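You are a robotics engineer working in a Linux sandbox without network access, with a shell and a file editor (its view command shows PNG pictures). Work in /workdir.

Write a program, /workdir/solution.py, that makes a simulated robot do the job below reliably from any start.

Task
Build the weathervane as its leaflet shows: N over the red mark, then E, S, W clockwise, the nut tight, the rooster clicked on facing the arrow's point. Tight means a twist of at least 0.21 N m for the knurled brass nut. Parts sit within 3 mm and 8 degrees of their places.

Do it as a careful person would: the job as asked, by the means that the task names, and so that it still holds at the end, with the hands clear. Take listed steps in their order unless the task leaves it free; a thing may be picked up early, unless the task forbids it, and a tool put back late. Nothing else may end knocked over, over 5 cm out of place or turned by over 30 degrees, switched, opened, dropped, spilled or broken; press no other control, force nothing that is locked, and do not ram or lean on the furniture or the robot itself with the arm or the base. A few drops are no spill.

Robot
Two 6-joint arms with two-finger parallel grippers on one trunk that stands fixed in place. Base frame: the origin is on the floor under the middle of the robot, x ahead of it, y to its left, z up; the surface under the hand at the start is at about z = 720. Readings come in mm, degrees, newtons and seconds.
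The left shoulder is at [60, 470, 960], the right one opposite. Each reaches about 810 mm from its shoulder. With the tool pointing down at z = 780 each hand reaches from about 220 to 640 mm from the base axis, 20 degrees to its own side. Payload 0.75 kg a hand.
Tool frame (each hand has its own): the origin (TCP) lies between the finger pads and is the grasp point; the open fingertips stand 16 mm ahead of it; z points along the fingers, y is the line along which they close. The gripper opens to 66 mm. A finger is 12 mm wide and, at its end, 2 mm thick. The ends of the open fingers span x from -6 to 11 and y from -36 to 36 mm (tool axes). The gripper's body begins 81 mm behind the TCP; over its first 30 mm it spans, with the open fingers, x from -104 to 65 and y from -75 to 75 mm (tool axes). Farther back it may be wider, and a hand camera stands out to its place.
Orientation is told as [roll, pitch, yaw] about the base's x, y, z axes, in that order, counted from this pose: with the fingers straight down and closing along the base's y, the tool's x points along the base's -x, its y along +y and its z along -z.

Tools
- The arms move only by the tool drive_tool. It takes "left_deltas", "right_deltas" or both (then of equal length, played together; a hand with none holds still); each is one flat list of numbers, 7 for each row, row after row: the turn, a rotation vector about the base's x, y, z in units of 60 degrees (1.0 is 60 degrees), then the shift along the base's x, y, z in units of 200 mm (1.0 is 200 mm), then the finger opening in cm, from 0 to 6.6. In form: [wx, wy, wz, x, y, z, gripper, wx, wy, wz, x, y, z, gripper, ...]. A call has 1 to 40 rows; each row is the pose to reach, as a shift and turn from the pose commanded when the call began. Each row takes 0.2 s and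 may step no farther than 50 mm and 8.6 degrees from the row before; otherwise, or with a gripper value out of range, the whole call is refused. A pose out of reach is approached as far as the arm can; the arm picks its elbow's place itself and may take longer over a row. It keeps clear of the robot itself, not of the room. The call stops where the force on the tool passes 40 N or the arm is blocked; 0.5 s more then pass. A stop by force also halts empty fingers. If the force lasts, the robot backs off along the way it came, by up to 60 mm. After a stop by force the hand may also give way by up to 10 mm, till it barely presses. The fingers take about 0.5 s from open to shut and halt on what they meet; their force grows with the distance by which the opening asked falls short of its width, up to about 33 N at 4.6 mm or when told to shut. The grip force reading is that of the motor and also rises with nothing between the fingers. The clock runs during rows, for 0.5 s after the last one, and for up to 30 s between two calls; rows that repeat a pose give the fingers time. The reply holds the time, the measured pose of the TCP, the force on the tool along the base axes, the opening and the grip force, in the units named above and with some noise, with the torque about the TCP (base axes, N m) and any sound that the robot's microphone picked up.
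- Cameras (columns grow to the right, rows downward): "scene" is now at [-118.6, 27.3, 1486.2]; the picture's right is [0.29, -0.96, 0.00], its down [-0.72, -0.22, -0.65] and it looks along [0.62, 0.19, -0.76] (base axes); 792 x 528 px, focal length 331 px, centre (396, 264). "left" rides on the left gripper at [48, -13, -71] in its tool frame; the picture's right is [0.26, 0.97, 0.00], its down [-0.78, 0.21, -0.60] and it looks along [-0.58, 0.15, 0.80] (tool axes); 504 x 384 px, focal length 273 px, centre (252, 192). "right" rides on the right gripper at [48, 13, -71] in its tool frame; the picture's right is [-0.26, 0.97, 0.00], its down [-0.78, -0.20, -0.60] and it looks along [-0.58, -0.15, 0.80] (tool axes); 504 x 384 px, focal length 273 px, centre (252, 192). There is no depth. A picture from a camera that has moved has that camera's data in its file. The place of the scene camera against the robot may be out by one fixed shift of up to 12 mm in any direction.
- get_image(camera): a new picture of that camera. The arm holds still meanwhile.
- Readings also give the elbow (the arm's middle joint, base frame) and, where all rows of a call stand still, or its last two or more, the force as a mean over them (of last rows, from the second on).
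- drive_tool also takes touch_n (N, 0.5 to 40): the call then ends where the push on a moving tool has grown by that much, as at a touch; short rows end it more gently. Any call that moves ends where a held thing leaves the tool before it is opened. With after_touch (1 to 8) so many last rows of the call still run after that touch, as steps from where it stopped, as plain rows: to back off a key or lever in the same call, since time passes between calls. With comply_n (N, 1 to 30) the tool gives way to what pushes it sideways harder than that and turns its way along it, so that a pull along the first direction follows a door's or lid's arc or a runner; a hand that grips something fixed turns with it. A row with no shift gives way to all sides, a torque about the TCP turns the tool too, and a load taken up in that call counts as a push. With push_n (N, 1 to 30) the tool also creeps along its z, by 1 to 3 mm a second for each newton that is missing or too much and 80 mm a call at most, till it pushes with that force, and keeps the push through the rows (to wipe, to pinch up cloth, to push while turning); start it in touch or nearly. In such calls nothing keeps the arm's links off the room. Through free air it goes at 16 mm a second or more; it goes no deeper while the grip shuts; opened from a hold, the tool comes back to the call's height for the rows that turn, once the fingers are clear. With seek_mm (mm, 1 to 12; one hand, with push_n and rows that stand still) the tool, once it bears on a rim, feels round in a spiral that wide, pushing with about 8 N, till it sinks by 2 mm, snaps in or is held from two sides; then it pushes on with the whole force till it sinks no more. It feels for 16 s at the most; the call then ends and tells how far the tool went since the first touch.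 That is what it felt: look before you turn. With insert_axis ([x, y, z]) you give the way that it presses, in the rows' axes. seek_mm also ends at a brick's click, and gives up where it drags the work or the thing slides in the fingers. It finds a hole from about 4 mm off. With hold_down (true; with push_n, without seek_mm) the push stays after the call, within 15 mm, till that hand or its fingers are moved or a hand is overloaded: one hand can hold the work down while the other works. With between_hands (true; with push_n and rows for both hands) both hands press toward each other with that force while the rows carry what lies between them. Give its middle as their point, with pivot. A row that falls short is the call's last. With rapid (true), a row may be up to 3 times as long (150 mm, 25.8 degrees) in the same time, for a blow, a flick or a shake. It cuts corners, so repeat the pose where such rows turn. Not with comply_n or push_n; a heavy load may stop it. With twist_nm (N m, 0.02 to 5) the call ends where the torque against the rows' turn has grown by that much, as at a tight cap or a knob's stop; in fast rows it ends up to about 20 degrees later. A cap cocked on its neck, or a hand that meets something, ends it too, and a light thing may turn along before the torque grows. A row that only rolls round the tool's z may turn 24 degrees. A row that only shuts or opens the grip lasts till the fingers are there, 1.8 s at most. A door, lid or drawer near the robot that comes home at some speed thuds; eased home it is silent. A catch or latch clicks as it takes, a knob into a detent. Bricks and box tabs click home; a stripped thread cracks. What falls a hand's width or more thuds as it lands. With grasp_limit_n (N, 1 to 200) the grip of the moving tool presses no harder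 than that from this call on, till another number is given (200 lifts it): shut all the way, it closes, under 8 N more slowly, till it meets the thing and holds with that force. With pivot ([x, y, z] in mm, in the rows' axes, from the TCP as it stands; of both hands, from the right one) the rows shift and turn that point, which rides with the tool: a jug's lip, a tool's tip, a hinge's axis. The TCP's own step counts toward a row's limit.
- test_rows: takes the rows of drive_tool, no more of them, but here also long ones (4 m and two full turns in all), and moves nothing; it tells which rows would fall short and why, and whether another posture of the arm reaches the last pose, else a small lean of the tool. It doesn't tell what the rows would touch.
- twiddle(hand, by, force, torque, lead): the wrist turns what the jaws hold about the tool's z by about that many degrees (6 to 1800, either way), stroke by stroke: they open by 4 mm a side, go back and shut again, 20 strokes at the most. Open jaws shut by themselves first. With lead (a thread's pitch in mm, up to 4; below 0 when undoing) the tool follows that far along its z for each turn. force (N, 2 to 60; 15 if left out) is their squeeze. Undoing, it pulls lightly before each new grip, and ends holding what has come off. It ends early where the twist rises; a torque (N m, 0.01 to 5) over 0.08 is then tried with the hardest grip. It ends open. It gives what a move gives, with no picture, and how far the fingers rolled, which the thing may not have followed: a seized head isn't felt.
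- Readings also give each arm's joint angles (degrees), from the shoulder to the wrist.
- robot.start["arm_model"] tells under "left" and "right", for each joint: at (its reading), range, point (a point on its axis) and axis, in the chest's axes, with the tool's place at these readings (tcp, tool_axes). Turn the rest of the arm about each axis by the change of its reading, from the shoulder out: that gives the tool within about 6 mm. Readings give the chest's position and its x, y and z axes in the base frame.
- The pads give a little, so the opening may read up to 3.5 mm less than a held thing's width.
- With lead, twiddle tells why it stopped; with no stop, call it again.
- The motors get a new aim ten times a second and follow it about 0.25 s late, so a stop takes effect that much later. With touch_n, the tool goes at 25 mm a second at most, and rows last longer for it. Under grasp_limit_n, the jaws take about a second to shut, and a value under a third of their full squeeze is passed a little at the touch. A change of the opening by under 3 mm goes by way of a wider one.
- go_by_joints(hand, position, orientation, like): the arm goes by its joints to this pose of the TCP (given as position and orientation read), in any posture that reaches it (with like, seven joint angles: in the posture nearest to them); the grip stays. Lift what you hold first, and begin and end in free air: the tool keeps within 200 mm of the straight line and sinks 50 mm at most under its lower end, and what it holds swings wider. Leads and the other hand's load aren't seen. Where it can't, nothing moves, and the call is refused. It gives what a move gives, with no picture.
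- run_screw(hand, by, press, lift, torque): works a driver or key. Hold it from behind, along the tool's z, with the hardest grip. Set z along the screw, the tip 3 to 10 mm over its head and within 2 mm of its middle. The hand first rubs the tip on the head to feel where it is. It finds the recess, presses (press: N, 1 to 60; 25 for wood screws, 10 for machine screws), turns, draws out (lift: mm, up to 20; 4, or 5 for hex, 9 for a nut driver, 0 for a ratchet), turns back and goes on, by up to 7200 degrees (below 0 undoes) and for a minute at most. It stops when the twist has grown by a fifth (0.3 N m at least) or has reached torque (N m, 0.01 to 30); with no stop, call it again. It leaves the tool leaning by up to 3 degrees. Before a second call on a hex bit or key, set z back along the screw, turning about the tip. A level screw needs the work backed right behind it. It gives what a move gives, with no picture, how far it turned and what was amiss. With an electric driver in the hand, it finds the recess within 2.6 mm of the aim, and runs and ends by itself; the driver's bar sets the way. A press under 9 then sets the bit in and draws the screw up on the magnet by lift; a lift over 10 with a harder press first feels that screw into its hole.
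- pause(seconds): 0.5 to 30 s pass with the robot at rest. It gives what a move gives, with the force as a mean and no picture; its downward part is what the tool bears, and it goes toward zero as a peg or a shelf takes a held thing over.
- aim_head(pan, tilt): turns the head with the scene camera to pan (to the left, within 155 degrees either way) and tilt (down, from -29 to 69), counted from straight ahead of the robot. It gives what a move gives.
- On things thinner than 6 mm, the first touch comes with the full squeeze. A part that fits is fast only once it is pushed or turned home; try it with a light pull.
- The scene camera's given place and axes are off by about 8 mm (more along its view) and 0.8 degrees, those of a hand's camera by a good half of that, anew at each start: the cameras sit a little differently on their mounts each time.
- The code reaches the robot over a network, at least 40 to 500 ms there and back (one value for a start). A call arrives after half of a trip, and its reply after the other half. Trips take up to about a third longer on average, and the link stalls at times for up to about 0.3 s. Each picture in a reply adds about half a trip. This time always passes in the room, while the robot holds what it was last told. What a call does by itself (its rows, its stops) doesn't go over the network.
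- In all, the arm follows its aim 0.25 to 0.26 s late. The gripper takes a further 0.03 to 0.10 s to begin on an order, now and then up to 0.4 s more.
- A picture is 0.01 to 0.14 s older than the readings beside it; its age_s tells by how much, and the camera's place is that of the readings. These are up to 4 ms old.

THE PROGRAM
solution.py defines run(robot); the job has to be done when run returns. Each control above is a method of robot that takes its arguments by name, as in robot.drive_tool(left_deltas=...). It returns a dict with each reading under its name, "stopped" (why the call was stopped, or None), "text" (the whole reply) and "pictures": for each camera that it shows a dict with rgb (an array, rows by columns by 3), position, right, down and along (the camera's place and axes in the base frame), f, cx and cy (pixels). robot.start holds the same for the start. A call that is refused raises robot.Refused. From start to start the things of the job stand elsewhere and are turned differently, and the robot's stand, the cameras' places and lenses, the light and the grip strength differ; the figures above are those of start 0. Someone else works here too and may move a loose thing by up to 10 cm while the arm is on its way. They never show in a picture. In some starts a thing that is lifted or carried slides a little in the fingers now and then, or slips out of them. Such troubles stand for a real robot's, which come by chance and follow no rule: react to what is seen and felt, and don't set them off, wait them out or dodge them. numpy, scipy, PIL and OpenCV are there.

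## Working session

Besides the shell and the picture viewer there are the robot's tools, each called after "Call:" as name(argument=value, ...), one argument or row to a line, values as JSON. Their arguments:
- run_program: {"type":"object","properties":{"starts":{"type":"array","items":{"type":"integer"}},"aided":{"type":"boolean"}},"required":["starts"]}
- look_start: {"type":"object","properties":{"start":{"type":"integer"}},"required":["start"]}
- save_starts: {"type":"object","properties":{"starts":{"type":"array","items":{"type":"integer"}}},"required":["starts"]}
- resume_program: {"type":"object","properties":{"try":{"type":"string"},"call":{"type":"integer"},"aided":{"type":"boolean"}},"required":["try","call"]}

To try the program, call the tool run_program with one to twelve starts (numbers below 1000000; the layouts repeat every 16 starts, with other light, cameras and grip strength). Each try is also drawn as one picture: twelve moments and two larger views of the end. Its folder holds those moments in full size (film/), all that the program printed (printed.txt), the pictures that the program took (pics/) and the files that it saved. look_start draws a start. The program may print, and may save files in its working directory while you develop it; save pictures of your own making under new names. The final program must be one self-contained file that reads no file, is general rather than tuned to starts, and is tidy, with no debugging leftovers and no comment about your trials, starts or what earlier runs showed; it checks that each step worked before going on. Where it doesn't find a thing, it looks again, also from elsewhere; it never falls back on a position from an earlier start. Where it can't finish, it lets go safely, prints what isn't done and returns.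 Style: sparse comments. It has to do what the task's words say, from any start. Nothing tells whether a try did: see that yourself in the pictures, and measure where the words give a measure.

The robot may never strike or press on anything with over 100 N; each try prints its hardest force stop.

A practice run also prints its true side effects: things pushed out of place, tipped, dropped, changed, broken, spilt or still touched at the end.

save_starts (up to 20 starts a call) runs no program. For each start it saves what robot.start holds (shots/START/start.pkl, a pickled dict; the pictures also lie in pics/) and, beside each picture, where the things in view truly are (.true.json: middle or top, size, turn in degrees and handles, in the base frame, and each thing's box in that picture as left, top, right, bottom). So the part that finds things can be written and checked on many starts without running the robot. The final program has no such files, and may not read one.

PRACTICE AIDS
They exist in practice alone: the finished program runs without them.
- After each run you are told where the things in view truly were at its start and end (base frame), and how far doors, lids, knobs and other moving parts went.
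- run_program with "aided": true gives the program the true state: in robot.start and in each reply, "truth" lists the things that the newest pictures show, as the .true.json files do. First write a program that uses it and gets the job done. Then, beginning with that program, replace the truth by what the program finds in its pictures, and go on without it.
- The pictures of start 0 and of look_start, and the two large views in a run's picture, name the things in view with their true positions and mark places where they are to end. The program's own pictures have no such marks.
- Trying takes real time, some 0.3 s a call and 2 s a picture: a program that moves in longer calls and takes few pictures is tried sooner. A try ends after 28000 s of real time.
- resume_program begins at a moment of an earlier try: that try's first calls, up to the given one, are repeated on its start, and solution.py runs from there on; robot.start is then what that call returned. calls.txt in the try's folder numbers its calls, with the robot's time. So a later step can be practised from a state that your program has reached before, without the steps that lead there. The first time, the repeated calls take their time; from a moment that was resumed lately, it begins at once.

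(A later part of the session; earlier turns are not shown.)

```bash
cd /workdir && cat dev/p0_head.py dev/p1_geom.py dev/p2_models.py
```

```text
import math
from functools import cache, partial
from itertools import islice, product

import cv2
import numpy as np
from scipy.sparse.csgraph import dijkstra
from scipy.spatial import cKDTree
from scipy.spatial.transform import Rotation

DEG = np.pi / 180
UP = np.array([0.0, 0.0, 1.0])


def unit(v):
    v = np.asarray(v, float)
    return v / (np.linalg.norm(v, axis=-1, keepdims=True) + 1e-12)


def wrap(angle, period=360.0):
    return (angle + period / 2) % period - period / 2


def rot(v):
    return cv2.Rodrigues(np.asarray(v, float))[0]


def rotvec(R):
    return Rotation.from_matrix(R[:3, :3]).as_rotvec()


def frame(p=(0, 0, 0), R=None):
    T = np.eye(4)
    T[:3, 3] = p
    if R is not None:
        T[:3, :3] = R
    return T


def shift(x, y, z):
    return frame((x, y, z))


def rx(angle):
    c, s = math.cos(angle * DEG), math.sin(angle * DEG)
    return np.array([[1, 0, 0, 0], [0, c, -s, 0], [0, s, c, 0], [0, 0, 0, 1]])


def ry(angle):
    c, s = math.cos(angle * DEG), math.sin(angle * DEG)
    return np.array([[c, 0, s, 0], [0, 1, 0, 0], [-s, 0, c, 0], [0, 0, 0, 1]])


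def rz(angle):
    c, s = math.cos(angle * DEG), math.sin(angle * DEG)
    return np.array([[c, -s, 0, 0], [s, c, 0, 0], [0, 0, 1, 0], [0, 0, 0, 1]])


def inv(T):
    return frame(-T[:3, :3].T @ T[:3, 3], T[:3, :3].T)


def apply(T, points):
    return np.asarray(points, float) @ T[:3, :3].T + T[:3, 3]


def twist(d):
    return frame(d[:3], rot(d[3:]))


def untwist(T):
    return np.r_[T[:3, 3], rotvec(T)]


def apart(a, b):
    """Distance (mm) and angle (degrees) between two poses."""
    cosine = ((a[:3, :3] * b[:3, :3]).sum() - 1) / 2
    return np.linalg.norm(a[:3, 3] - b[:3, 3]), math.degrees(math.acos(min(1, max(-1, cosine))))


def blend(a, b, count):
    turn, way = rotvec(inv(a) @ b), b[:3, 3] - a[:3, 3]
    return [frame(a[:3, 3] + way * t, a[:3, :3] @ rot(turn * t)) for t in np.arange(1, count + 1) / count]


def adjoint(T):
    """Carries a small motion (shift, turn) from the frame T into its parent."""
    R, A = T[:3, :3], np.zeros((6, 6))
    A[:3, :3] = A[3:, 3:] = R
    x, y, z = T[:3, 3]
    A[:3, 3:] = np.array([[0, -z, y], [z, 0, -x], [-y, x, 0]]) @ R
    return A


def heading(T):
    return np.degrees(np.arctan2(T[1, 0] - T[0, 1], T[0, 0] + T[1, 1]))


def lean(T):
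    return np.degrees(np.arccos(np.clip(T[2, 2], -1, 1)))


def spread(xy, z, tilt, yaw):
    return np.diag(np.array([xy, xy, z, tilt * DEG, tilt * DEG, yaw * DEG]) ** 2)


# ---------------------------------------------------------------- shapes

def ring(radius, z, n=24):
    a = (np.arange(n) + 0.5) * 2 * np.pi / n
    return np.c_[radius * np.cos(a), radius * np.sin(a), np.full(n, float(z))]


def rect(wx, wy, z, x=0.0, y=0.0):
    return np.array([[x + i * wx / 2, y + j * wy / 2, z] for i, j in ((1, 1), (-1, 1), (-1, -1), (1, -1))])


def box(wx, wy, z0, z1, x=0.0, y=0.0):
    return np.array([rect(wx, wy, z0, x, y), rect(wx, wy, z1, x, y)])


def lathe(*profile, n=24):
    return np.array([ring(r, z, n) for r, z in profile])


def plate(outline, thickness):
    return np.array([[(x, y, z) for x, z in outline] for y in (-thickness / 2, thickness / 2)], float)


def stroke(a, b, width, thickness):
    a, b = np.array(a, float), np.array(b, float)
    side = unit(b - a)[::-1] * (-width / 2, width / 2)
    return plate([a - side, b - side, b + side, a + side], thickness)


def oval(x, z, wx, wz, n=20):
    return ring(0.5, 0, n)[:, :2] * (wx, wz) + (x, z)


def facets(rings):
    """Face planes and edges of the convex solid that is spanned by a stack of rings."""
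    k, n = rings.shape[:2]
    after = np.roll(rings, -1, 1)
    side = np.cross(after[1:] - rings[:-1], rings[1:] - after[:-1]).reshape(-1, 3)
    caps = np.cross(rings[[0, -1]], after[[0, -1]]).sum(1)
    normals = unit(np.r_[caps[:1], side, caps[1:]])
    middles = np.r_[[rings[0].mean(0)], (rings[:-1] + after[1:]).reshape(-1, 3) / 2, [rings[-1].mean(0)]]
    normals *= np.sign(((middles - rings.mean((0, 1))) * normals).sum(1))[:, None]
    face = np.r_[np.zeros(n, int), 1 + np.arange(len(side)), np.full(n, len(side) + 1)].reshape(k + 1, n)
    starts = np.r_[rings.reshape(-1, 3), rings[:-1].reshape(-1, 3)]
    ends = np.r_[after.reshape(-1, 3), rings[1:].reshape(-1, 3)]
    one = np.r_[face[:-1].ravel(), face[1:-1].ravel()]
    two = np.r_[face[1:].ravel(), np.roll(face[1:-1], 1, 1).ravel()]
    return np.c_[normals, (normals * middles).sum(1)], np.stack([starts, ends, normals[one], normals[two]], 1)


def skin(solids, step):
    """Points all over the surfaces of boxes and wedges."""
    points = []
    for (a, b, c, d), (e, f, g, h) in np.asarray(solids, float):
        for p, q, r, s in ((a, b, c, d), (e, f, g, h), (a, b, f, e), (b, c, g, f), (c, d, h, g), (d, a, e, h)):
            u, v = (np.linspace(0, 1, int(np.linalg.norm(sides, axis=1).max() / step) + 2)[:, None]
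                    for sides in ([q - p, r - s], [s - p, r - q]))
            points.append(((p + u * (q - p)) * (1 - v[:, None]) + (s + u * (r - s)) * v[:, None]).reshape(-1, 3))
    return np.unique(np.concatenate(points).round(2), axis=0)


class Shape:
    """Convex solids plus outlines drawn on them, with points sampled along all edges."""

    def __init__(self, solids, marks=(), step=1.5):
        self.solids = [np.asarray(s, float) for s in solids]
        parts = [facets(s) for s in self.solids]
        self.planes = [p for p, _ in parts]
        self.middles = np.array([s.mean((0, 1)) for s in self.solids])
        self.radii = np.array([np.linalg.norm(s - m, axis=2).max() for s, m in zip(self.solids, self.middles)])
        self.corners = np.concatenate([s.reshape(-1, 3) for s in self.solids])
        self.low, self.high = self.corners.min(0), self.corners.max(0)
        self.middle, self.radius = (self.low + self.high) / 2, np.linalg.norm(self.high - self.low) / 2
        groups = [e for _, e in parts]
        for line, normal in marks:
            normals = np.tile(normal, (len(line), 1))
            groups.append(np.stack([line, np.roll(line, -1, 0), normals, normals], 1))
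        self.edges = np.concatenate(groups)
        a, b, n1, n2 = self.edges.transpose(1, 0, 2)
        length = np.linalg.norm(b - a, axis=1)
        count = np.maximum(1, np.round(length / step)).astype(int)
        edge = np.repeat(np.arange(len(a)), count)
        part = np.concatenate([(np.arange(c) + 0.5) / c for c in count])
        points, n1, n2 = a[edge] + part[:, None] * (b - a)[edge], n1[edge], n2[edge]
        bend = (n1 * n2).sum(1)[:, None]
        drawn = np.repeat(np.arange(len(groups)), [len(g) for g in groups])[edge] >= len(parts)
        under1 = self.contains(points + 0.3 * unit(n1 * bend - n2) + 0.1 * n1)
        under2 = self.contains(points + 0.3 * unit(n2 * bend - n1) + 0.1 * n2)
        meets = self.contains(points + 0.15 * (n1 + n2))
        keep = (drawn | ~(under1 | under2) | (meets & ~(under1 & under2))) & (length[edge] > 0.2)
        self.edge, self.part = edge[keep], part[keep]
        self.points, self.n1, self.n2 = points[keep], n1[keep], n2[keep]
        self.along = ((b - a) / count[:, None])[self.edge]
        self.sharp = (drawn | (bend[:, 0] < 0.8))[keep]

    def contains(self, points, margin=0.0):
        inside = np.zeros(len(points), bool)
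        for planes, middle, radius in zip(self.planes, self.middles, self.radii):
            near = np.flatnonzero(((points - middle) ** 2).sum(1) < (radius + margin) ** 2)
            inside[near] |= (points[near] @ planes[:, :3].T - planes[:, 3] < margin).all(1)
        return inside

    def gap(self, points, limit):
        """How far the points stay outside the shape, up to the limit."""
        points = points[((points > self.low - limit) & (points < self.high + limit)).all(1)]
        if len(points):
            near = ((points[:, None] - self.middles) ** 2).sum(2) < (self.radii + limit) ** 2
            for k in np.flatnonzero(near.any(0)):
                limit = min(limit, (points[near[:, k]] @ self.planes[k][:, :3].T - self.planes[k][:, 3]).max(1).min())
        return limit

    def hides(self, eye, points, margin):
        """Which of the points lie behind a solid (grown by margin) as seen from the eye."""
        ray = points - eye
        far = np.linalg.norm(ray, axis=1)
        ray = ray / far[:, None]
        offset = self.middles - eye
        ahead = ray @ offset.T
        near = (offset ** 2).sum(1) - ahead ** 2 < (self.radii + max(margin, 0)) ** 2
        hidden = np.zeros(len(points), bool)
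        for k in np.flatnonzero(near.any(0)):
            i = np.flatnonzero(near[:, k] & ~hidden)
            planes = self.planes[k]
            rate = ray[i] @ planes[:, :3].T
            t = (planes[:, 3] + margin - planes[:, :3] @ eye) / np.where(np.abs(rate) < 1e-9, 1e-9, rate)
            enter = np.where(rate <= -1e-9, t, 0).max(1, initial=0)
            leave = np.where(rate > -1e-9, t, np.inf).min(1)
            hidden[i] = enter < np.minimum(leave, far[i] - max(margin, 0))
        return hidden

    def outline(self, eye):
        """Indices of the edge points that show from the eye, and which of them are contour."""
        view = eye - self.points
        front1, front2 = (view * self.n1).sum(1) > 0, (view * self.n2).sum(1) > 0
        i = np.flatnonzero((front1 != front2) | (front1 & self.sharp))
        i = i[~self.hides(eye, self.points[i], -0.12)]
        return i, (front1 != front2)[i]


# ---------------------------------------------------------------- the kit, the gripper

TABLE = 720.0
BOARD_TOP = 9.0
ROD_TOP, LEDGE = 205.0, 165.8
SLOT_RADIUS = 66.1
HOLDERS = [(130, -97), (200, -97), (130, -35), (200, -35)]
LETTERS = "NESW"


def ball(radius, height, hole):
    a = np.linspace(-1, 1, 7) * np.arcsin(height / 2 / radius)
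    return Shape([lathe(*zip(radius * np.cos(a), height / 2 + radius * np.sin(a)))],
                 [(ring(hole, height), UP), (ring(hole, 0), -UP)])


def letter(*lines, overlap=0.0):
    solids = [box(12, 4.7, 0, 13.3), box(27.8, 4.7, 13.3, 16.7)]
    for line in lines:
        for a, b in zip(np.array(line[:-1], float), np.array(line[1:], float)):
            solids.append(stroke(a - overlap * unit(b - a), b + overlap * unit(b - a), 4.7, 4.7))
    return Shape(solids, step=1.0)


def holed(solids, hole, height):
    return Shape(solids, [(hole + (0, 0, height), UP), (hole, -UP)])


def make_shapes():
    square = rect(9.2, 9.2, 0)
    quarters = [rz(90 * k) for k in range(4)]
    shapes = {
        "board": Shape([box(540, 280, 0, BOARD_TOP)] + [box(27.9, 15.8, BOARD_TOP, 21, x, y) for x, y in HOLDERS], step=3),
        "base": Shape([[rect(112, 112, 0), rect(114.2, 114.2, 1.2), rect(114.2, 114.2, 18.8), rect(112, 112, 20)], box(7.7, 7.7, 20, LEDGE),
                       lathe((2.85, LEDGE), (2.85, 180), n=12), lathe((2.4, 180), (2.4, 203), (0.9, ROD_TOP), n=12)],
                      [(np.array([(-26.2, -31.7, 20), (26.2, -31.7, 20), (0, -53.9, 20)]), UP)], 2.0),
        "cupola": holed([box(55.8, 55.8, 0, 52)], square, 52),
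        "roof": holed([[rect(72, 72, 0), rect(72, 72, 2.9), rect(21.8, 21.8, 21.2)], box(21.8, 21.8, 21.2, 34)], square, 34),
        "large ball": ball(17.9, 28, 5.65),
        "small ball": ball(13.3, 20, 5.65),
        "nut": holed([lathe((8.5, 0), (8.5, 2.3), n=12), lathe((13.7, 2.3), (13.7, 14))], ring(3.1, 0, 12), 14),
        "cross": Shape([box(23.6, 23.6, 0, 16)]
                       + [apply(q, s) for q in quarters for s in (box(43.6, 4.8, 3.2, 8, 33.6), box(21.7, 13.6, 0, 16, SLOT_RADIUS))],
                       [(square + (0, 0, 16), UP), (square, -UP)] + [(apply(q, rect(13.1, 5.9, 16, SLOT_RADIUS)), UP) for q in quarters]),
        "N": letter([(-11.05, 16), (-11.05, 50)], [(11.05, 16), (11.05, 50)], [(-11.1, 48.8), (11.1, 18.5)]),
        "E": letter([(-9.8, 16), (-9.8, 50.3)], [(-9.8, 48), (11.4, 48)], [(-9.8, 33.2), (7.4, 33.2)], [(-9.8, 18.3), (11.4, 18.3)]),
        "S": letter([(10.7, 43.9), (4.3, 48.1), (-4.5, 48.1), (-10.2, 43.4), (-9.8, 37.6), (-4, 34.4), (5.2, 32.8), (10.4, 29),
                     (10.7, 23.2), (5, 19.2), (-3.9, 19.1), (-10, 23.2)], overlap=0.8),
        "W": letter([(-16.3, 49.6), (-8, 17.8), (0, 41.6), (8, 17.8), (16.3, 49.6)]),
        "arrow": Shape([lathe((8.85, 0), (8.85, 22.5)), lathe((2.6, 22.5), (2.6, 32), (1, 34), n=12), box(127, 4.7, 16.2, 21.1, 0.8),
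                        plate([(64.3, 6.1), (93.9, 18.7), (64.3, 31.3)], 4.6)]
                       + [plate([(-93.6, 18.7 + s), (-85, 18.7), (-59.1, 18.7), (-69, 18.7 + s)], 2.6) for s in (-12.7, 12.7)]),
        "rooster": Shape([lathe((7.85, 0), (7.85, 15), (4.3, 19.5), n=16), plate([(-4.2, 19.5), (4.2, 19.5), (6.2, 32), (-6.2, 32)], 5.9),
                          plate(oval(0, 45.3, 51.7, 33.3), 5.9), plate(oval(-3, 46.2, 29.7, 15.6), 6.7),
                          plate([(10, 57), (18.4, 79), (28.7, 76), (28.7, 58.5), (24.6, 42)], 5.9),
                          plate(oval(24.8, 80.7, 13.9, 13.9, 12), 5.9), plate(oval(31.9, 71.4, 5.5, 11, 10), 4.6),
                          plate([(30, 83.3), (39, 80.3), (30, 78.5)], 4)]
                         + [plate(oval(23.8 + 6.25 * i, 90.6 - 2 * abs(i), 6.2, 11.7, 10), 4.6) for i in (-1, 0, 1)]
                         + [plate(feather, 4.4) for feather in (
                             [(-16.6, 57.7), (-18.8, 76.2), (-24.6, 87.3), (-32.9, 91.7), (-31.9, 76), (-28, 50)],
                             [(-36.1, 79.8), (-45.1, 79.8), (-39.8, 68), (-27, 52), (-27, 70)],
                             [(-43.1, 68.9), (-51.5, 65.9), (-44.8, 58.8), (-27, 49), (-28, 60)],
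                             [(-46.5, 57.6), (-51.6, 52), (-42.9, 47.2), (-24, 45.7), (-28, 54)])]),
    }
    return shapes


def finger_solid(side, *sections):
    return [[(a, side * inner, z), (b, side * inner, z), (b, side * outer, z), (a, side * outer, z)]
            for a, b, inner, outer, z in sections]


SHAPES = make_shapes()
ROD = Shape(SHAPES["base"].solids[1:], step=1.0)
TIP, KNEE = (8.9, -1.1, 0.16, 1.7, 16), (19.6, -20.2, 5.44, 25.7, -38)
WINDOWS = {side: np.array([(2.7, 1.92 * side, -2), (9.9, 5.44 * side, -38), (-10.2, 5.44 * side, -38)]) for side in (-1, 1)}
FINGERS = {side: Shape([finger_solid(side, TIP, KNEE)], step=8) for side in (-1, 1)}
KNUCKLES = {side: Shape([finger_solid(side, KNEE, (29, -29, 6.5, 32, -52)),
                         finger_solid(side, (29, -29, 6.5, 32, -52), (29, -29, 8, 38, -82))], step=8) for side in (-1, 1)}
HOUSING = Shape([box(68, 152, -125, -81), box(76, 80, -235, -125), box(78, 54, -160, -100, -69)], step=20)
CAMERA_CASE = {side: box(36, 28, -100, -62, 50, -13 * side) for side in (-1, 1)}
FINGER_SKIN = {side: np.r_[skin(FINGERS[side].solids, 3.5), skin(KNUCKLES[side].solids, 7)] for side in (-1, 1)}
BODY_SKIN = {side: skin(HOUSING.solids + [CAMERA_CASE[side]], 10) for side in (-1, 1)}
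LIMB = Shape([box(330, 70, -35, 35, 150)], step=40)
LIMB_SKIN = skin(LIMB.solids, 25)
TRUNK_PLATE = Shape([box(400, 1400, 600, 835, -25)], step=200)
CLUTTER = Shape([box(2400, 600, 0, 330, 0, 620), box(600, 1200, 0, 700, -760, 720)], step=400)
UNSEEN = Shape([box(760, 560, 0, 105, 0, 40)], step=400)
```

```bash
cd /workdir && cat dev/p3_vision.py dev/p4_belief.py
```

```text
# ---------------------------------------------------------------- edge fitting

BINS = 8


def camera_pose(picture):
    u, _, vt = np.linalg.svd(np.c_[picture["right"], picture["down"], picture["along"]])
    return frame(picture["position"], u @ vt)


class View:
    """One picture with the gradient maps that the fitting needs."""

    def __init__(self, picture):
        self.rgb = np.ascontiguousarray(picture["rgb"])
        self.f = float(picture["f"])
        self.centre = np.array([picture["cx"], picture["cy"]]) - 0.5
        self.size = np.array(self.rgb.shape[1::-1])
        self.told = camera_pose(picture)
        smooth = cv2.GaussianBlur(self.rgb.astype(np.float32), (0, 0), 0.7)
        gain = 140 / (cv2.GaussianBlur(smooth.mean(2), (0, 0), 2.5)[..., None] + 40)
        self.gx = cv2.Scharr(smooth, -1, 1, 0) * gain / 32
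        self.gy = cv2.Scharr(smooth, -1, 0, 1) * gain / 32
        self.maps = {}

    def project(self, points):
        return points[..., :2] / np.maximum(points[..., 2:], 1.0) * self.f + self.centre

    def rays(self, pixels):
        flat = (np.asarray(pixels, float) - self.centre) / self.f
        return np.concatenate([flat, np.ones_like(flat[..., :1])], -1)

    def holds(self, pixels, border=3):
        return ((pixels > border) & (pixels < self.size - 1 - border)).all(-1)

    def sample(self, image, pixels):
        pixels = pixels.astype(np.float32)
        return cv2.remap(image, pixels[..., 0], pixels[..., 1], cv2.INTER_LINEAR, borderMode=cv2.BORDER_REPLICATE)

    def response(self, reach):
        """For each edge direction, how clearly such an edge runs within reach of each pixel."""
        if reach not in self.maps:
            xx, yy, xy = ((a * b).sum(2) for a, b in ((self.gx, self.gx), (self.gy, self.gy), (self.gx, self.gy)))
            total = xx + yy + 60
            disc = cv2.getStructuringElement(cv2.MORPH_ELLIPSE, (2 * reach - 1, 2 * reach - 1))
            maps = []
            for a in np.arange(BINS) * 2 * np.pi / BINS:
                agree = np.maximum(0, ((xx - yy) * float(np.cos(a)) + xy * float(2 * np.sin(a))) / total) ** 2
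                maps.append(cv2.GaussianBlur(cv2.dilate(agree, disc), (0, 0), 0.5 * reach + 0.2))
            maps = np.array(maps)
            self.maps[reach] = (120 * (maps - 0.5 * np.roll(maps, BINS // 2, 0))).astype(np.int8)
        return self.maps[reach]

    def crossings(self, pixels, normals, reach, keep=3):
        """The clearest edges along each normal: their offsets and their weights."""
        steps = np.arange(-reach - 1, reach + 1.1, 0.5)
        tangents = normals[:, ::-1] * (-1, 1)
        line = pixels[:, None] + steps[:, None] * normals[:, None]
        gx, gy = (sum(self.sample(g, line + k * tangents[:, None]) for k in (-1.2, 0, 1.2)) / 3
                  for g in (self.gx, self.gy))
        nx, ny = normals.T[:, :, None, None]
        power = ((gx * nx + gy * ny) ** 2).sum(2) - 2 * ((gy * nx - gx * ny) ** 2).sum(2)
        s = np.sqrt(np.maximum(power, 0)).astype(np.float32)
        rival = cv2.dilate(s, np.ones((1, 13), np.uint8))[:, 1:-1]
        before, here, after = s[:, :-2], s[:, 1:-1], s[:, 2:]
        weight = (here > before) * (here >= after) * here ** 2 / (here ** 2 + 20) * np.sqrt(here / (rival + 1e-6))
        offset = steps[1:-1] + 0.25 * (before - after) / np.minimum(before - 2 * here + after, -1e-6)
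        best = np.argsort(-weight, 1)[:, :keep]
        weight = np.take_along_axis(weight, best, 1)
        return np.where(weight > 0, np.take_along_axis(offset, best, 1), 0), weight


class Trace:
    """The edge points of a shape that show in a view; pose and covers are in the camera's frame."""

    def __init__(self, view, shape, pose, covers=(), most=400):
        self.view = view
        i, contour = shape.outline(inv(pose)[:3, 3])
        points = apply(pose, shape.points[i])
        length = np.linalg.norm(view.project(apply(pose, shape.points[i] + shape.along[i])) - view.project(points), axis=1)
        weight = np.minimum(length, 12) * np.where(contour, 1.0, 0.6)
        shows = (points[:, 2] > 25) & view.holds(view.project(points))
        for other, where, margin in covers:
            if shows.any():
                back = inv(where)
                shows[shows] = ~other.hides(back[:3, 3], apply(back, points[shows]), margin)
        self.length = weight[shows].sum()
        self.share = self.length / (weight.sum() + 1e-9)
        i, weight = i[shows], weight[shows]
        if len(i) > most:
            picks = np.searchsorted(np.cumsum(weight), (np.arange(most) + 0.5) * self.length / most)
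            picks, weight = np.unique(picks, return_counts=True)
            i = i[picks]
        self.index, self.points, self.along = i, shape.points[i], shape.along[i]
        self.weight = weight / (weight.sum() + 1e-9)

    def at(self, pose):
        """Pixels, edge normals, and the pixels' rates under a small motion in the shape's frame."""
        points = apply(pose, self.points)
        pixels = self.view.project(points)
        normals = unit(self.view.project(apply(pose, self.points + 0.1 * self.along)) - pixels)[:, ::-1] * (1, -1)
        depth = np.maximum(points[:, 2], 1.0)[:, None, None]
        rate = (pose[:2, :3] - points[:, :2, None] / depth * pose[2, :3]) * self.view.f / depth
        return pixels, normals, np.concatenate([rate, np.cross(self.points[:, None], rate)], 2)

    def agreement(self, pixels, normals, reach, every=1):
        maps = self.view.response(reach)
        bins = np.round(np.arctan2(normals[::every, 1], normals[::every, 0]) / np.pi * BINS).astype(int) % BINS
        at = np.clip(np.round(pixels).astype(int), 0, self.view.size - 1)
        return maps[bins, at[..., 1], at[..., 0]] @ self.weight[::every] / (120 * self.weight[::every].sum())


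class Fit:
    """A measured pose, the information in it, and the share of the edges that were found."""

    def __init__(self, pose, information, score, merit, trace):
        self.pose, self.information, self.score, self.merit, self.trace = pose, information, score, merit, trace


def polish(trace, prior, root, z, reaches):
    """Pulls the edge points onto the picture's edges; the pose is prior @ twist(root @ z)."""
    trust = trace.weight * np.clip(trace.length / 12, 3, 60) / 0.5 ** 2
    for reach, widths in reaches:
        pixels, normals, rate = trace.at(prior @ twist(root @ z))
        J = np.einsum("ni,nij->nj", normals, rate)
        A = J @ root
        offsets, weights = trace.view.crossings(pixels, normals, reach)
        step = np.zeros(6)
        for width in widths:
            like = weights * np.exp(-0.5 * ((offsets - (A @ step)[:, None]) / width) ** 2)
            belief = like / (like.sum(1, keepdims=True) + 0.15) * trust[:, None] / max(1, width) ** 2
            step = np.linalg.solve(A.T * belief.sum(1) @ A + np.eye(6), A.T @ (belief * offsets).sum(1) - z)
        z = z + step
    score = (weights * np.exp(-0.5 * (offsets - (A @ step)[:, None]) ** 2)).max(1) @ trace.weight
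    merit = score * np.clip(trace.length / 5, 10, 80) - 0.5 * z @ z
    return z, Fit(prior @ twist(root @ z), J.T * belief.sum(1) @ J, score, merit, trace)


def measure(view, shape, prior, covariance, covers=()):
    """The pose near the prior at which the shape's edges fit the view best, or None if it doesn't show."""
    trace = Trace(view, shape, prior, covers, 240)
    if trace.length < 25:
        return None
    values, vectors = np.linalg.eigh(covariance)
    root = vectors * np.sqrt(np.maximum(values, 1e-12))
    pixels, normals, rate = trace.at(prior)
    flow = rate @ root
    doubt = np.sqrt((flow ** 2).sum((1, 2)) @ trace.weight)
    starts = np.zeros((1, 6))
    if doubt > 1.5:
        rng = np.random.default_rng(0)
        cloud = rng.normal(size=(int(np.clip(25 * doubt ** 2, 400, 4000)), 6)) * 1.3
        metric = np.einsum("n,nij,nik->jk", trace.weight, flow, flow)
        for reach in (4, 4, 2, 2, 1) if doubt > 5 else (2, 2, 1):
            moved = pixels[::2] + np.tensordot(cloud, flow[::2], (1, 2))
            value = 60 * trace.agreement(moved, normals, reach, 2) - 0.5 * (cloud ** 2).sum(1)
            leaders = []
            for _ in range(16):
                leaders.append(cloud[value.argmax()])
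                apart = cloud - leaders[-1]
                value[((apart @ metric) * apart).sum(1) < (reach + 0.5) ** 2] = -1e9
            jitter = np.linalg.cholesky(np.linalg.inv(metric / (0.55 * reach) ** 2 + 4 * np.eye(6)))
            cloud = np.r_[leaders, np.repeat(leaders, 40, 0) + rng.normal(size=(640, 6)) @ jitter.T]
        starts = np.r_[starts, leaders[:4]]
    z, _ = max((polish(trace, prior, root, z, [(4, (2, 1.4, 1)), (2, (1, 0.8))]) for z in starts),
               key=lambda found: found[1].merit)
    trace = Trace(view, shape, prior @ twist(root @ z), covers)
    if trace.length < 25:
        return None
    return polish(trace, prior, root, z, [(3, (1.2, 1, 0.8)), (2, (0.8, 0.7, 0.7))])[1]


# ---------------------------------------------------------------- kinematics

SIDES = {"left": 1, "right": -1}
LOW = np.array([-170.0, -100, 22, -170, -100, -170])
HIGH = np.array([170.0, 68, 170, 170, 120, 170])
UPPER, FOREARM, HAND = (59.55, 0, 300), 300.0, 199.75
FLANGE = shift(HAND, 0, 0) @ ry(90)
AXES = (2, 1, 1, 0, 1, 0)


def links(q):
    """The frame behind each joint, and the tool's, seen from the shoulder."""
    frames = [rz(q[0])]
    for step in (ry(q[1]), shift(*UPPER) @ ry(q[2] - 90), shift(FOREARM, 0, 0) @ rx(q[3]), ry(q[4]), rx(q[5]), FLANGE):
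        frames.append(frames[-1] @ step)
    return frames


def joint_rates(frames):
    axes = np.array([T[:3, k] for T, k in zip(frames, AXES)])
    return np.r_[np.cross([T[:3, 3] for T in frames[:6]], axes).T, axes.T] * DEG


def joints_for(tools):
    """Elbow-up joint angles for tool poses seen from the shoulder; NaN where out of reach."""
    x, y, z = np.moveaxis(tools[..., :3, 3] - HAND * tools[..., :3, 2], -1, 0)
    upper, slant = np.hypot(UPPER[0], UPPER[2]), np.arctan2(UPPER[0], UPPER[2])
    cosine = (x * x + y * y + z * z - upper ** 2 - FOREARM ** 2) / (2 * upper * FOREARM)
    bend, turn = np.arccos(np.where(np.abs(cosine) < 1, cosine, np.nan)), np.arctan2(y, x)
    lift = np.arctan2(np.hypot(x, y), z) - np.arctan2(FOREARM * np.sin(bend), upper + FOREARM * cosine)
    c, s, up, out = (v[..., None] for v in (np.cos(turn), np.sin(turn), np.cos(lift + bend), np.sin(lift + bend)))
    X, Y, Z = np.moveaxis(tools[..., :3, :3], -2, 0)
    radial, across = c * X + s * Y, c * Y - s * X
    ahead, above = out * radial + up * Z, out * Z - up * radial
    wrist = np.arctan2(across[..., 2], -above[..., 2]), np.arccos(np.clip(ahead[..., 2], -1, 1)), np.arctan2(ahead[..., 1], -ahead[..., 0])
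    return np.degrees(np.stack([turn, lift - slant, bend + slant, *wrist], -1))


def strain(q):
    """How awkward postures are: stretched out, near the wrist's dead point or near a limit."""
    over = np.maximum(((-999, -999, 45, -110, 35, -125) - q) / (1, 1, 15, 40, 12, 25), (q - (999, 999, 145, 110, 105, 125)) / (1, 1, 15, 40, 10, 25))
    return np.nan_to_num((np.maximum(over, 0) ** 2).sum(-1), nan=np.inf)


def pointing(bearing, tilt=0.0, roll=0.0):
    """Fingers down, then tilted toward the bearing."""
    return rz(bearing) @ ry(-tilt) @ rz(roll) @ ry(180)


def backed(tool, distance):
    return tool @ shift(0, 0, -distance)


def raised(pose, height):
    return shift(0, 0, height) @ pose


# ---------------------------------------------------------------- what is known, and how well

class Belief:
    """A Kalman filter over the errors of the arms, of the cameras and of all the parts' poses."""

    def __init__(self):
        self.nodes = []
        self.covariance = np.zeros((0, 0))

    def add(self, node, covariance):
        n = len(self.covariance)
        self.covariance = np.pad(self.covariance, (0, 6))
        self.covariance[n:, n:] = covariance
        self.nodes.append(node)
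        return slice(n, n + 6)

    def between(self, viewer, node):
        """The node's pose in the viewer's frame, and its rates under the state's errors."""
        pose = node.pose()
        if viewer is None:
            return pose, adjoint(inv(pose)) @ node.rates()
        return inv(viewer.pose()) @ pose, adjoint(inv(pose)) @ (node.rates() - viewer.rates())

    def predict(self, viewer, node):
        pose, H = self.between(viewer, node)
        return pose, H @ self.covariance @ H.T + 1e-9 * np.eye(6)

    def absorb(self, H, information, pull):
        across = self.covariance @ H.T
        gain = across @ np.linalg.inv(np.eye(len(H)) + information @ H @ across)
        self.covariance = self.covariance - gain @ information @ across.T
        self.covariance = (self.covariance + self.covariance.T) / 2
        step = gain @ pull
        for node in self.nodes:
            node.correct(step[node.slot])

    def observe(self, viewer, node, fit, noise):
        """Takes in a fit that was made with this belief as its prior."""
        pose, H = self.between(viewer, node)
        prior = H @ self.covariance @ H.T + 1e-9 * np.eye(6)
        offset = untwist(inv(pose) @ fit.pose)
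        soften = np.linalg.inv(np.eye(6) + fit.information @ noise)
        self.absorb(H, soften @ fit.information, soften @ (fit.information @ offset + np.linalg.solve(prior, offset)))

    def expect(self, viewer, node, pose, covariance):
        """Takes in that the node stands at this pose in the viewer's frame."""
        now, H = self.between(viewer, node)
        information = np.linalg.inv(covariance)
        self.absorb(H, information, information @ untwist(inv(now) @ pose))


class Node:
    """A frame whose pose in its parent (None: the room) is uncertain."""

    def __init__(self, belief, parent, local, covariance):
        self.belief, self.parent, self.local = belief, parent, local
        self.slot = belief.add(self, covariance)

    def pose(self):
        return self.local if self.parent is None else self.parent.pose() @ self.local

    def own_rates(self):
        return adjoint(self.pose())

    def rates(self):
        J = np.zeros((6, len(self.belief.covariance))) if self.parent is None else self.parent.rates()
        J[:, self.slot] = self.own_rates()
        return J

    def correct(self, step):
        self.local = self.local @ twist(step)

    def loosen(self, covariance):
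        self.belief.covariance[self.slot, self.slot] += covariance

    def fade(self, kept, covariance):
        self.belief.covariance[self.slot] *= kept
        self.belief.covariance[:, self.slot] *= kept
        self.loosen((1 - kept ** 2) * covariance)

    def put(self, parent, local, covariance):
        self.parent, self.local = parent, local
        self.fade(0.0, covariance)

    def attach(self, parent):
        self.local, H = self.belief.between(parent, self)
        self.parent = parent
        P = self.belief.covariance
        P[self.slot] = H @ P
        P[:, self.slot] = P @ H.T

    def rides(self, other):
        return self.parent is other or (self.parent is not None and self.parent.rides(other))


class Joints(Node):
    """An arm's six joints, whose readings are off by fixed angles."""

    def __init__(self, belief, parent):
        super().__init__(belief, parent, np.eye(4), np.diag(np.array([0.7, 0.7, 0.7, 2.0, 2.0, 2.0]) ** 2))
        self.offsets = np.zeros(6)
        self.read(np.zeros(6))

    def read(self, q):
        self.q = q
        self.frames = links(q + self.offsets)
        self.local = self.frames[-1]

    def own_rates(self):
        return adjoint(self.parent.pose()) @ joint_rates(self.frames)

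    def correct(self, step):
        self.offsets = self.offsets + step
        self.read(self.q)
```

```bash
cd /workdir && cat dev/p5_arm.py dev/p6_rig.py
```

```text
# ---------------------------------------------------------------- one arm

OPEN = 66.0
FLEX = spread(0.45, 0.45, 0.12, 0.12)
FRICTION = np.array([0.17, 1.1, 0.42, 0.13, 0.22, 0.2])
SOFTNESS = np.array([0.0, 0.2, 0.09, 0.4, 0.2, 0.0])
MASSES = ((1, 0.79, (20, 0, 207)), (2, 0.32, (105, 0, 0)), (3, 0.41, (-50, 0, 0)), (4, 0.12, (46, 0, 0)), (5, 0.6, (100, 0, 10)))


class Trouble(Exception):
    """A step didn't work out."""


def sag(q):
    """How far the arm's own weight bends each joint, in degrees."""
    frames = links(q)
    rates, torque = joint_rates(frames) / DEG, np.zeros(6)
    for link, mass, centre in MASSES:
        x, y, _ = apply(frames[link], centre)
        torque[:link + 1] -= (mass * 9.81e-3 * (rates[2] + rates[3] * y - rates[4] * x))[:link + 1]
    return SOFTNESS * torque


class Arm:
    def __init__(self, rig, side):
        self.rig, self.side, self.sign = rig, side, SIDES[side]
        self.mirror = np.array([-1, 1, 1, -1, 1, -1]) if side == "left" else np.ones(6)
        self.origin = shift(60, 470 * self.sign, 960)
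        start = rig.robot.start
        self.mount = inv(self.told(start)) @ camera_pose(start["pictures"][side])
        self.stand = Node(rig.belief, rig.trunk, self.origin, spread(3, 2, 0.3, 0.1))
        self.joints = Joints(rig.belief, self.stand)
        self.flange = Node(rig.belief, self.joints, np.eye(4), spread(0.6, 0.6, 0.2, 0.2))
        self.tool = Node(rig.belief, self.flange, np.eye(4), FLEX)
        self.camera = Node(rig.belief, self.tool, self.mount, spread(2.6, 3.6, 0.45, 0.45))
        self.home = np.array([-20.0 * self.sign, -25, 100, 0, 85, -20.0 * self.sign])
        self.asked = self.opening = self.gripped = OPEN
        self.way, self.bias, self.band = np.zeros(6), np.zeros(6), FRICTION.copy()
        self.aim = self.wanted = self.held = None
        self.note(start)

    def told(self, reply):
        roll, pitch, yaw = reply[self.side + "_orientation"]
        return shift(*reply[self.side + "_position"]) @ rz(yaw) @ ry(pitch) @ rx(roll) @ ry(180)

    def note(self, reply):
        self.reply, self.opening = reply, reply[self.side + "_opening"]
        self.note_pose(self.told(reply), np.delete(reply[self.side + "_joint angles"], 2) * self.mirror, 0.05)

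    def note_pose(self, told, q, doubt):
        """Joint angles from the tool's pose, which is read more finely than they are."""
        weights = np.array([1, 1, 1, 1500, 1500, 1500]) / 0.05
        guess = q
        for _ in range(2):
            frames = links(q)
            A = adjoint(inv(frames[-1])) @ joint_rates(frames) * weights[:, None]
            miss = untwist(inv(self.origin @ frames[-1]) @ told) * weights
            q = q + np.linalg.solve(A.T @ A + np.eye(6) / doubt ** 2, A.T @ miss + (guess - q) / doubt ** 2)
        self.tool.fade(np.exp(-np.linalg.norm(q - self.joints.q) / 25), FLEX)
        self.joints.read(q)

    @property
    def q(self):
        return self.joints.q

    def frames(self, q):
        """Where the links and the tool truly are at these readings."""
        stand = self.stand.pose()
        frames = [stand @ T for T in links(q + self.joints.offsets)]
        return frames[:6] + [frames[6] @ self.flange.local @ self.tool.local]

    def solve(self, tools):
        """The joint readings at which the tool truly has these poses; NaN where out of reach."""
        q = joints_for(inv(self.stand.pose()) @ np.asarray(tools) @ inv(self.flange.local @ self.tool.local)) - self.joints.offsets
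        return np.where(((q > LOW) & (q < HIGH)).all(-1, keepdims=True), q, np.nan)

    def line(self, poses, step):
        """Joint angles along straight lines through the poses, or None if the arm can't keep to them."""
        tools = [poses[0]]
        for a, b in zip(poses, poses[1:]):
            distance, angle = apart(a, b)
            tools += blend(a, b, int(max(distance / step, angle / 4)) + 1)
        path = self.solve(tools)
        return path if (np.abs(np.diff(path, axis=0)) < 8 + step).all() else None

    def skin(self, frames, opening):
        fingers = [FINGER_SKIN[s] + (0, s * opening / 2, 0) for s in (-1, 1)]
        return np.r_[apply(frames[6], np.concatenate(fingers + [BODY_SKIN[self.sign]])), apply(frames[2], LIMB_SKIN)]

    def solids(self, q=None):
        frames = self.frames(self.q if q is None else q)
        fingers = [(shapes[s], frames[6] @ shift(0, s * self.opening / 2, 0)) for shapes in (FINGERS, KNUCKLES) for s in (-1, 1)]
        return fingers + [(HOUSING, frames[6]), (LIMB, frames[2])]

    def anchor(self):
        """Commands the present pose outright, so that the commanded pose is known again."""
        self.aim = self.origin @ links(self.q - sag(self.q))[-1]
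        angles = Rotation.from_matrix((self.aim @ ry(180))[:3, :3]).as_euler("xyz", degrees=True)
        self.way[:], self.bias[:], self.wanted = 0, 0, self.q
        self.rig.call("go_by_joints", hand=self.side, position=self.aim[:3, 3].tolist(), orientation=angles.tolist(),
                      like=[float(a) for a in self.reply[self.side + "_joint angles"]])

    def send(self, aims, **options):
        for k in range(0, len(aims), 40):
            rows = [np.r_[rotvec(T @ inv(self.aim)) / DEG / 60, (T - self.aim)[:3, 3] / 200, self.asked / 10] for T in aims[k:k + 40]]
            reply = self.rig.call("drive_tool", **{self.side + "_deltas": np.ravel(rows).tolist()}, **options)
            self.aim = aims[k + len(rows) - 1]
            if reply["stopped"]:
                self.anchor()
            self.check_hold()
            if reply["stopped"]:
                return False
        return True

    def check_hold(self):
        if self.held and self.opening < self.gripped - max(2.5, 0.25 * self.gripped):
            part, self.held = self.held, None
            part.lose()
            raise Trouble("the %s slipped out of the %s hand" % (part.name, self.side))

    def follow(self, path, free=True, **options):
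        """Drives through joint angles, commanding beyond them by each joint's sag and friction."""
        aims, q = [self.aim], self.q if free else self.wanted
        for goal in path:
            self.way = np.clip(self.way + (goal - q) / 0.06, -1, 1)
            self.bias *= np.exp(-np.linalg.norm(goal - q) / 60)
            aim = self.origin @ links(goal - sag(goal) - self.bias + self.band * self.way)[-1]
            distance, angle = apart(aims[-1], aim)
            aims += blend(aims[-1], aim, int(max(distance / 48, angle / 8.3)) + 1)
            q = goal
        self.wanted = q
        if not self.send(aims[1:] + aims[-1:], **options):
            return False
        if free:
            miss = np.clip(self.q - q, -0.6, 0.6)
            self.bias += 0.5 * miss
            self.band = np.clip(self.band - 0.12 * miss * self.way, 0.7 * FRICTION, 1.4 * FRICTION)
        return True

    def swing(self, waypoints):
        path = [self.q]
        for q in waypoints:
            tools = [links(p)[-1] for p in np.linspace(path[-1], q, 7)]
            count = 6 * max(max(d / 32, a / 7) for d, a in map(apart, tools, tools[1:]))
            path += [*np.linspace(path[-1], q, int(max(count, np.abs(q - path[-1]).max() / 9)) + 2)[1:], q]
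        return self.follow(path[1:-1])

    def slide(self, *poses, step=8.0, free=True):
        path = self.line([self.frames(self.q if free else self.wanted)[6], *poses], step)
        return path is not None and self.follow(path[1:], free)

    def settle(self, tool, point=(0, 0, 0), level=0.4, upright=1.5, tries=5):
        """Brings a point of the tool's frame to its place, mainly by the joints that stick least."""
        tolerance = np.array([level, level, upright, 1.0 * DEG, 1.0 * DEG, 1.0 * DEG])
        effort = np.array([1.0, 0.12, 0.2, 0.5, 1.0, 1.0])
        for _ in range(tries):
            frames = self.frames(self.q)
            here = apply(frames[6], point)
            miss = np.r_[apply(tool, point) - here, rotvec(tool @ inv(frames[6]))] / tolerance
            if max(np.hypot(*miss[:2]), np.abs(miss[2:]).max()) < 1:
                return True
            A, ease = adjoint(shift(*-here)) @ joint_rates(frames) / tolerance[:, None], effort
            for _ in range(3):
                step = ease * np.linalg.solve((A * ease).T @ (A * ease) + 0.35 * np.eye(6), (A * ease).T @ miss)
                ease = np.where((step * self.way < 0) & (FRICTION > 0.4), 0.3 * effort, ease)
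            step[1:3] *= np.abs(step[1:3]) > np.where(step * self.way < 0, 0.15, 0.03)[1:3]
            if np.abs(step).max() > 12 or not self.follow([self.q + step]):
                break
        return False

    def press(self, force, **options):
        """Lets the robot push the tool straight down by feel; rows that stand still keep it at that."""
        rows = [0, 0, 0, 0, 0, 0, self.asked / 10] * 2
        reply = self.rig.call("drive_tool", **{self.side + "_deltas": rows}, push_n=force, insert_axis=[0, 0, -1], **options)
        self.anchor()
        self.check_hold()

    def relax(self):
        """Stops pushing: commands the pose at which the arm now stands."""
        self.way[:] = 0
        self.follow([self.q])

    def grip(self, opening):
        self.asked = float(np.clip(opening, 0, OPEN))
        self.send([self.aim] * 2)


# ---------------------------------------------------------------- both arms among the parts

FIT_NOISE = spread(0.15, 0.2, 0.2, 0.2)
SIGHT = unit((0.0, 0.25, 1.0))
LOOKOUTS = np.array([pointing(bearing, tilt, roll) for bearing in range(0, 360, 15) for tilt in range(0, 76, 15)
                     for roll in ((0, 180, 90, -90) if tilt else (0,))])
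SWEEP = np.array([1, 1, 0.8, 0.4, 0.4, 0.2])
DETOURS = ((50, 0, 0), (110, 0, 0), (0, 50, 0), (0, 120, 0), (0, 220, 30), (70, 90, 0), (0, 30, 90), (0, 150, 120))


class Part(Node):
    def __init__(self, belief, name):
        super().__init__(belief, None, np.eye(4), np.zeros((6, 6)))
        self.name, self.shape = name, SHAPES[name]
        self.known = self.built = False

    def set(self, parent, local, covariance):
        self.put(parent, local, covariance)
        self.known = True

    def lose(self):
        self.attach(None)
        self.known = self.built = False


class Room:
    """What one arm has to keep clear of, as things stand now or in a scene (poses by name)."""

    def __init__(self, rig, arm, scene=None, others=(None,)):
        self.arm = arm
        things = [(UNSEEN, rig.parts["board"].pose(), 0)] if rig.searching else []
        scene = scene or {p.name: p.pose() for p in rig.known() if not p.rides(arm.tool)}
        things += [(SHAPES[name], pose, 0) for name, pose in scene.items()]
        things += [(TRUNK_PLATE, np.eye(4), 5), (CLUTTER, scene["board"], 0)]
        things += [(shape, pose, 15) for q in others for shape, pose in rig.other(arm).solids(q)]
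        self.things = [(shape, inv(pose), extra) for shape, pose, extra in things]
        corners = [(apply(pose, shape.corners), extra) for shape, pose, extra in things]
        self.low = np.array([c.min(0) - extra for c, extra in corners])
        self.high = np.array([c.max(0) + extra for c, extra in corners])

    def gap(self, points, limit):
        low, high = points.min(0), points.max(0)
        limit = min(limit, low[2] - TABLE)
        for k in np.flatnonzero(((low < self.high + limit) & (high > self.low - limit)).all(1)):
            shape, back, extra = self.things[k]
            limit = shape.gap(apply(back, points), limit + extra) - extra
        return limit

    def arm_gap(self, q, opening, limit, load=None):
        frames = self.arm.frames(q)
        limit = self.gap(self.arm.skin(frames, opening), limit)
        return limit if load is None else self.gap(apply(frames[6], load), limit)

    def route(self, goal, margin):
        """Postures by way of which the arm gets to the goal with the margin kept, or None."""
        arm = self.arm
        load = None if arm.held is None else apply(arm.held.local, arm.held.shape.points[::3])
        opening = max(arm.opening, arm.asked)
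        ends = [(arm.frames(q)[6], self.arm_gap(q, opening, margin + 2, load)) for q in (arm.q, goal)]

        def clear(q):
            tool = arm.frames(q)[6]
            need = min(margin, *(gap - 2 + margin / 150 * apart(tool, end)[0] for end, gap in ends))
            return self.arm_gap(q, opening, need, load) > need - 0.01

        stops = [arm.q, goal, arm.home]
        for q, (tool, _) in zip(stops[:2], ends):
            inward = unit((arm.origin - tool)[:3, 3] * (1, 1, 0))
            stops += [q - lift * np.eye(6)[1] for lift in (8, 18, 30, 45)]
            stops += list(arm.solve([shift(*inward * home) @ raised(backed(tool, back), up) for back, up, home in DETOURS]))
        stops = np.array([q for q in stops if (q > LOW).all()])
        lengths = np.linalg.norm((stops[:, None] - stops) * SWEEP, axis=2)
        costs, passed = lengths + 6, set()
        while True:
            before, chain = dijkstra(costs, indices=0, return_predecessors=True)[1], [1]
            while chain[-1] > 0:
                chain.append(before[chain[-1]])
            if chain[-1] < 0:
                return None
            for a, b in set(zip(chain, chain[1:])) - passed:
                way = np.linspace(stops[a], stops[b], int(lengths[a, b] / 2.5) + 3)
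                if not all(clear(q) for k in (2, 0, 1, 3) for q in way[k::4]):
                    costs[a, b] = costs[b, a] = np.inf
                    break
                passed.add((a, b))
            else:
                return list(stops[chain[-2::-1]])


class Rig:
    def __init__(self, robot):
        self.robot, self.belief = robot, Belief()
        self.trunk = Node(self.belief, None, np.eye(4), spread(0.01, 5, 0.3, 0.01))
        self.arms = [Arm(self, side) for side in SIDES]
        self.parts = {name: Part(self.belief, name) for name in SHAPES}
        self.searching, self.heard = False, ""

    def call(self, name, **arguments):
        reply = getattr(self.robot, name)(**arguments)
        self.heard += " ".join(line for line in reply["text"].splitlines() if line.startswith("heard"))
        for arm in self.arms:
            arm.note(reply)
        return reply

    def other(self, arm):
        return self.arms[arm is self.arms[0]]

    def known(self):
        return [part for part in self.parts.values() if part.known]

    def scene(self):
        return {part.name: part.pose() for part in self.known()}

    def covers(self, camera, *but):
        back = inv(camera)
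        things = [(p.shape, p.pose(), 0.0 if p.name == "board" else 0.6) for p in self.known() if p not in but]
        things += [(shape, pose, 1.2) for arm in self.arms for shape, pose in arm.solids()]
        return [(shape, back @ pose, margin) for shape, pose, margin in things]

    def snap(self, arm):
        view = View(self.robot.get_image(camera=arm.side)["pictures"][arm.side])
        arm.note_pose(view.told @ inv(arm.mount), arm.q, 0.3)
        return view

    def fit(self, camera, view, part, least=0.42, shape=None):
        """Fits a part (or a piece of it) near where it is expected, and believes a fit that is good enough."""
        shape = shape or part.shape
        centred = adjoint(shift(*shape.points.mean(0)))
        noise = centred @ FIT_NOISE @ centred.T
        prior, covariance = self.belief.predict(camera, part)
        found = measure(view, shape, prior, covariance + noise, self.covers(camera.pose(), part))
        if found and found.score > least:
            self.belief.observe(camera, part, found, noise)
        return found

    def fit_fingers(self, arm, view):
        fingers = Shape([FINGERS[s].solids[0] + (0, s * arm.opening / 2, 0) for s in (-1, 1)],
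                        [(WINDOWS[s] + (0, s * arm.opening / 2, 0), (0, -s, 0)) for s in (-1, 1)], 1.0)
        prior, covariance = self.belief.predict(arm.camera, arm.tool)
        found = measure(view, fingers, prior, covariance + 4 * FIT_NOISE)
        if found and found.score > 0.5:
            self.belief.observe(arm.camera, arm.tool, found, 4 * FIT_NOISE)
        return found

    def look(self, arm, *parts):
        view = self.snap(arm)
        return {part: self.fit(arm.camera, view, part) for part in parts}

    def travel(self, arm, goal):
        """Swings the arm to a posture, around whatever stands in the way."""
        if np.isnan(goal).any():
            raise Trouble("the %s arm can't reach there" % arm.side)
        room = Room(self, arm)
        way = room.route(goal, 30) or room.route(goal, 15) or room.route(goal, 5)
        if way is None:
            raise Trouble("the %s arm has no clear way" % arm.side)
        if not arm.swing(way):
            raise Trouble("the %s arm was stopped on its way" % arm.side)

    def park(self, arm):
        if np.abs(arm.q - arm.home).max() > 5:
            self.travel(arm, arm.home)

    def viewpoints(self, arm, points, distances, wish, but=(), others=(None,)):
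        """Postures from which the hand's camera sees the points, best first; wish rates lines of sight."""
        room, mount = Room(self, arm, others=others), arm.camera.local
        sights = np.tile(LOOKOUTS[:, :3, :3] @ mount[:3, :3] @ SIGHT, (len(distances), 1))
        rank = np.repeat(np.arange(len(distances)), len(LOOKOUTS))
        eyes = np.mean(points, 0) - np.array(distances)[rank, None] * sights
        tools = np.tile(LOOKOUTS, (len(distances), 1, 1))
        tools[:, :3, 3] = eyes - tools[:, :3, :3] @ mount[:3, 3]
        postures = arm.solve(tools)
        costs = 0.4 * strain(postures) + wish(sights) + 0.7 * rank + np.nan_to_num(np.abs(postures - arm.q).max(1)) / 150
        things = [(p.shape, inv(p.pose())) for p in self.known() if p not in but]
        things += [(shape, inv(pose)) for shape, pose in self.other(arm).solids()]
        checked = np.zeros(len(costs), bool)
        while np.isfinite(costs.min()):
            k = costs.argmin()
            if checked[k]:
                costs[k] = np.inf
                yield postures[k]
            elif room.arm_gap(postures[k], OPEN, 22) < 22:
                costs[k] = np.inf
            else:
                hidden = np.any([shape.hides(apply(back, eyes[k]), apply(back, points), -0.3) for shape, back in things], 0)
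                costs[k], checked[k] = costs[k] + 6 * hidden.mean(), True

    def face(self, arm, *arguments, **options):
        """Brings the hand's camera to the best viewpoint that it can get to."""
        arm.asked = OPEN
        for q in islice(self.viewpoints(arm, *arguments, **options), 4):
            way = Room(self, arm).route(q, 25)
            if way:
                return arm.swing(way)
        return False
```

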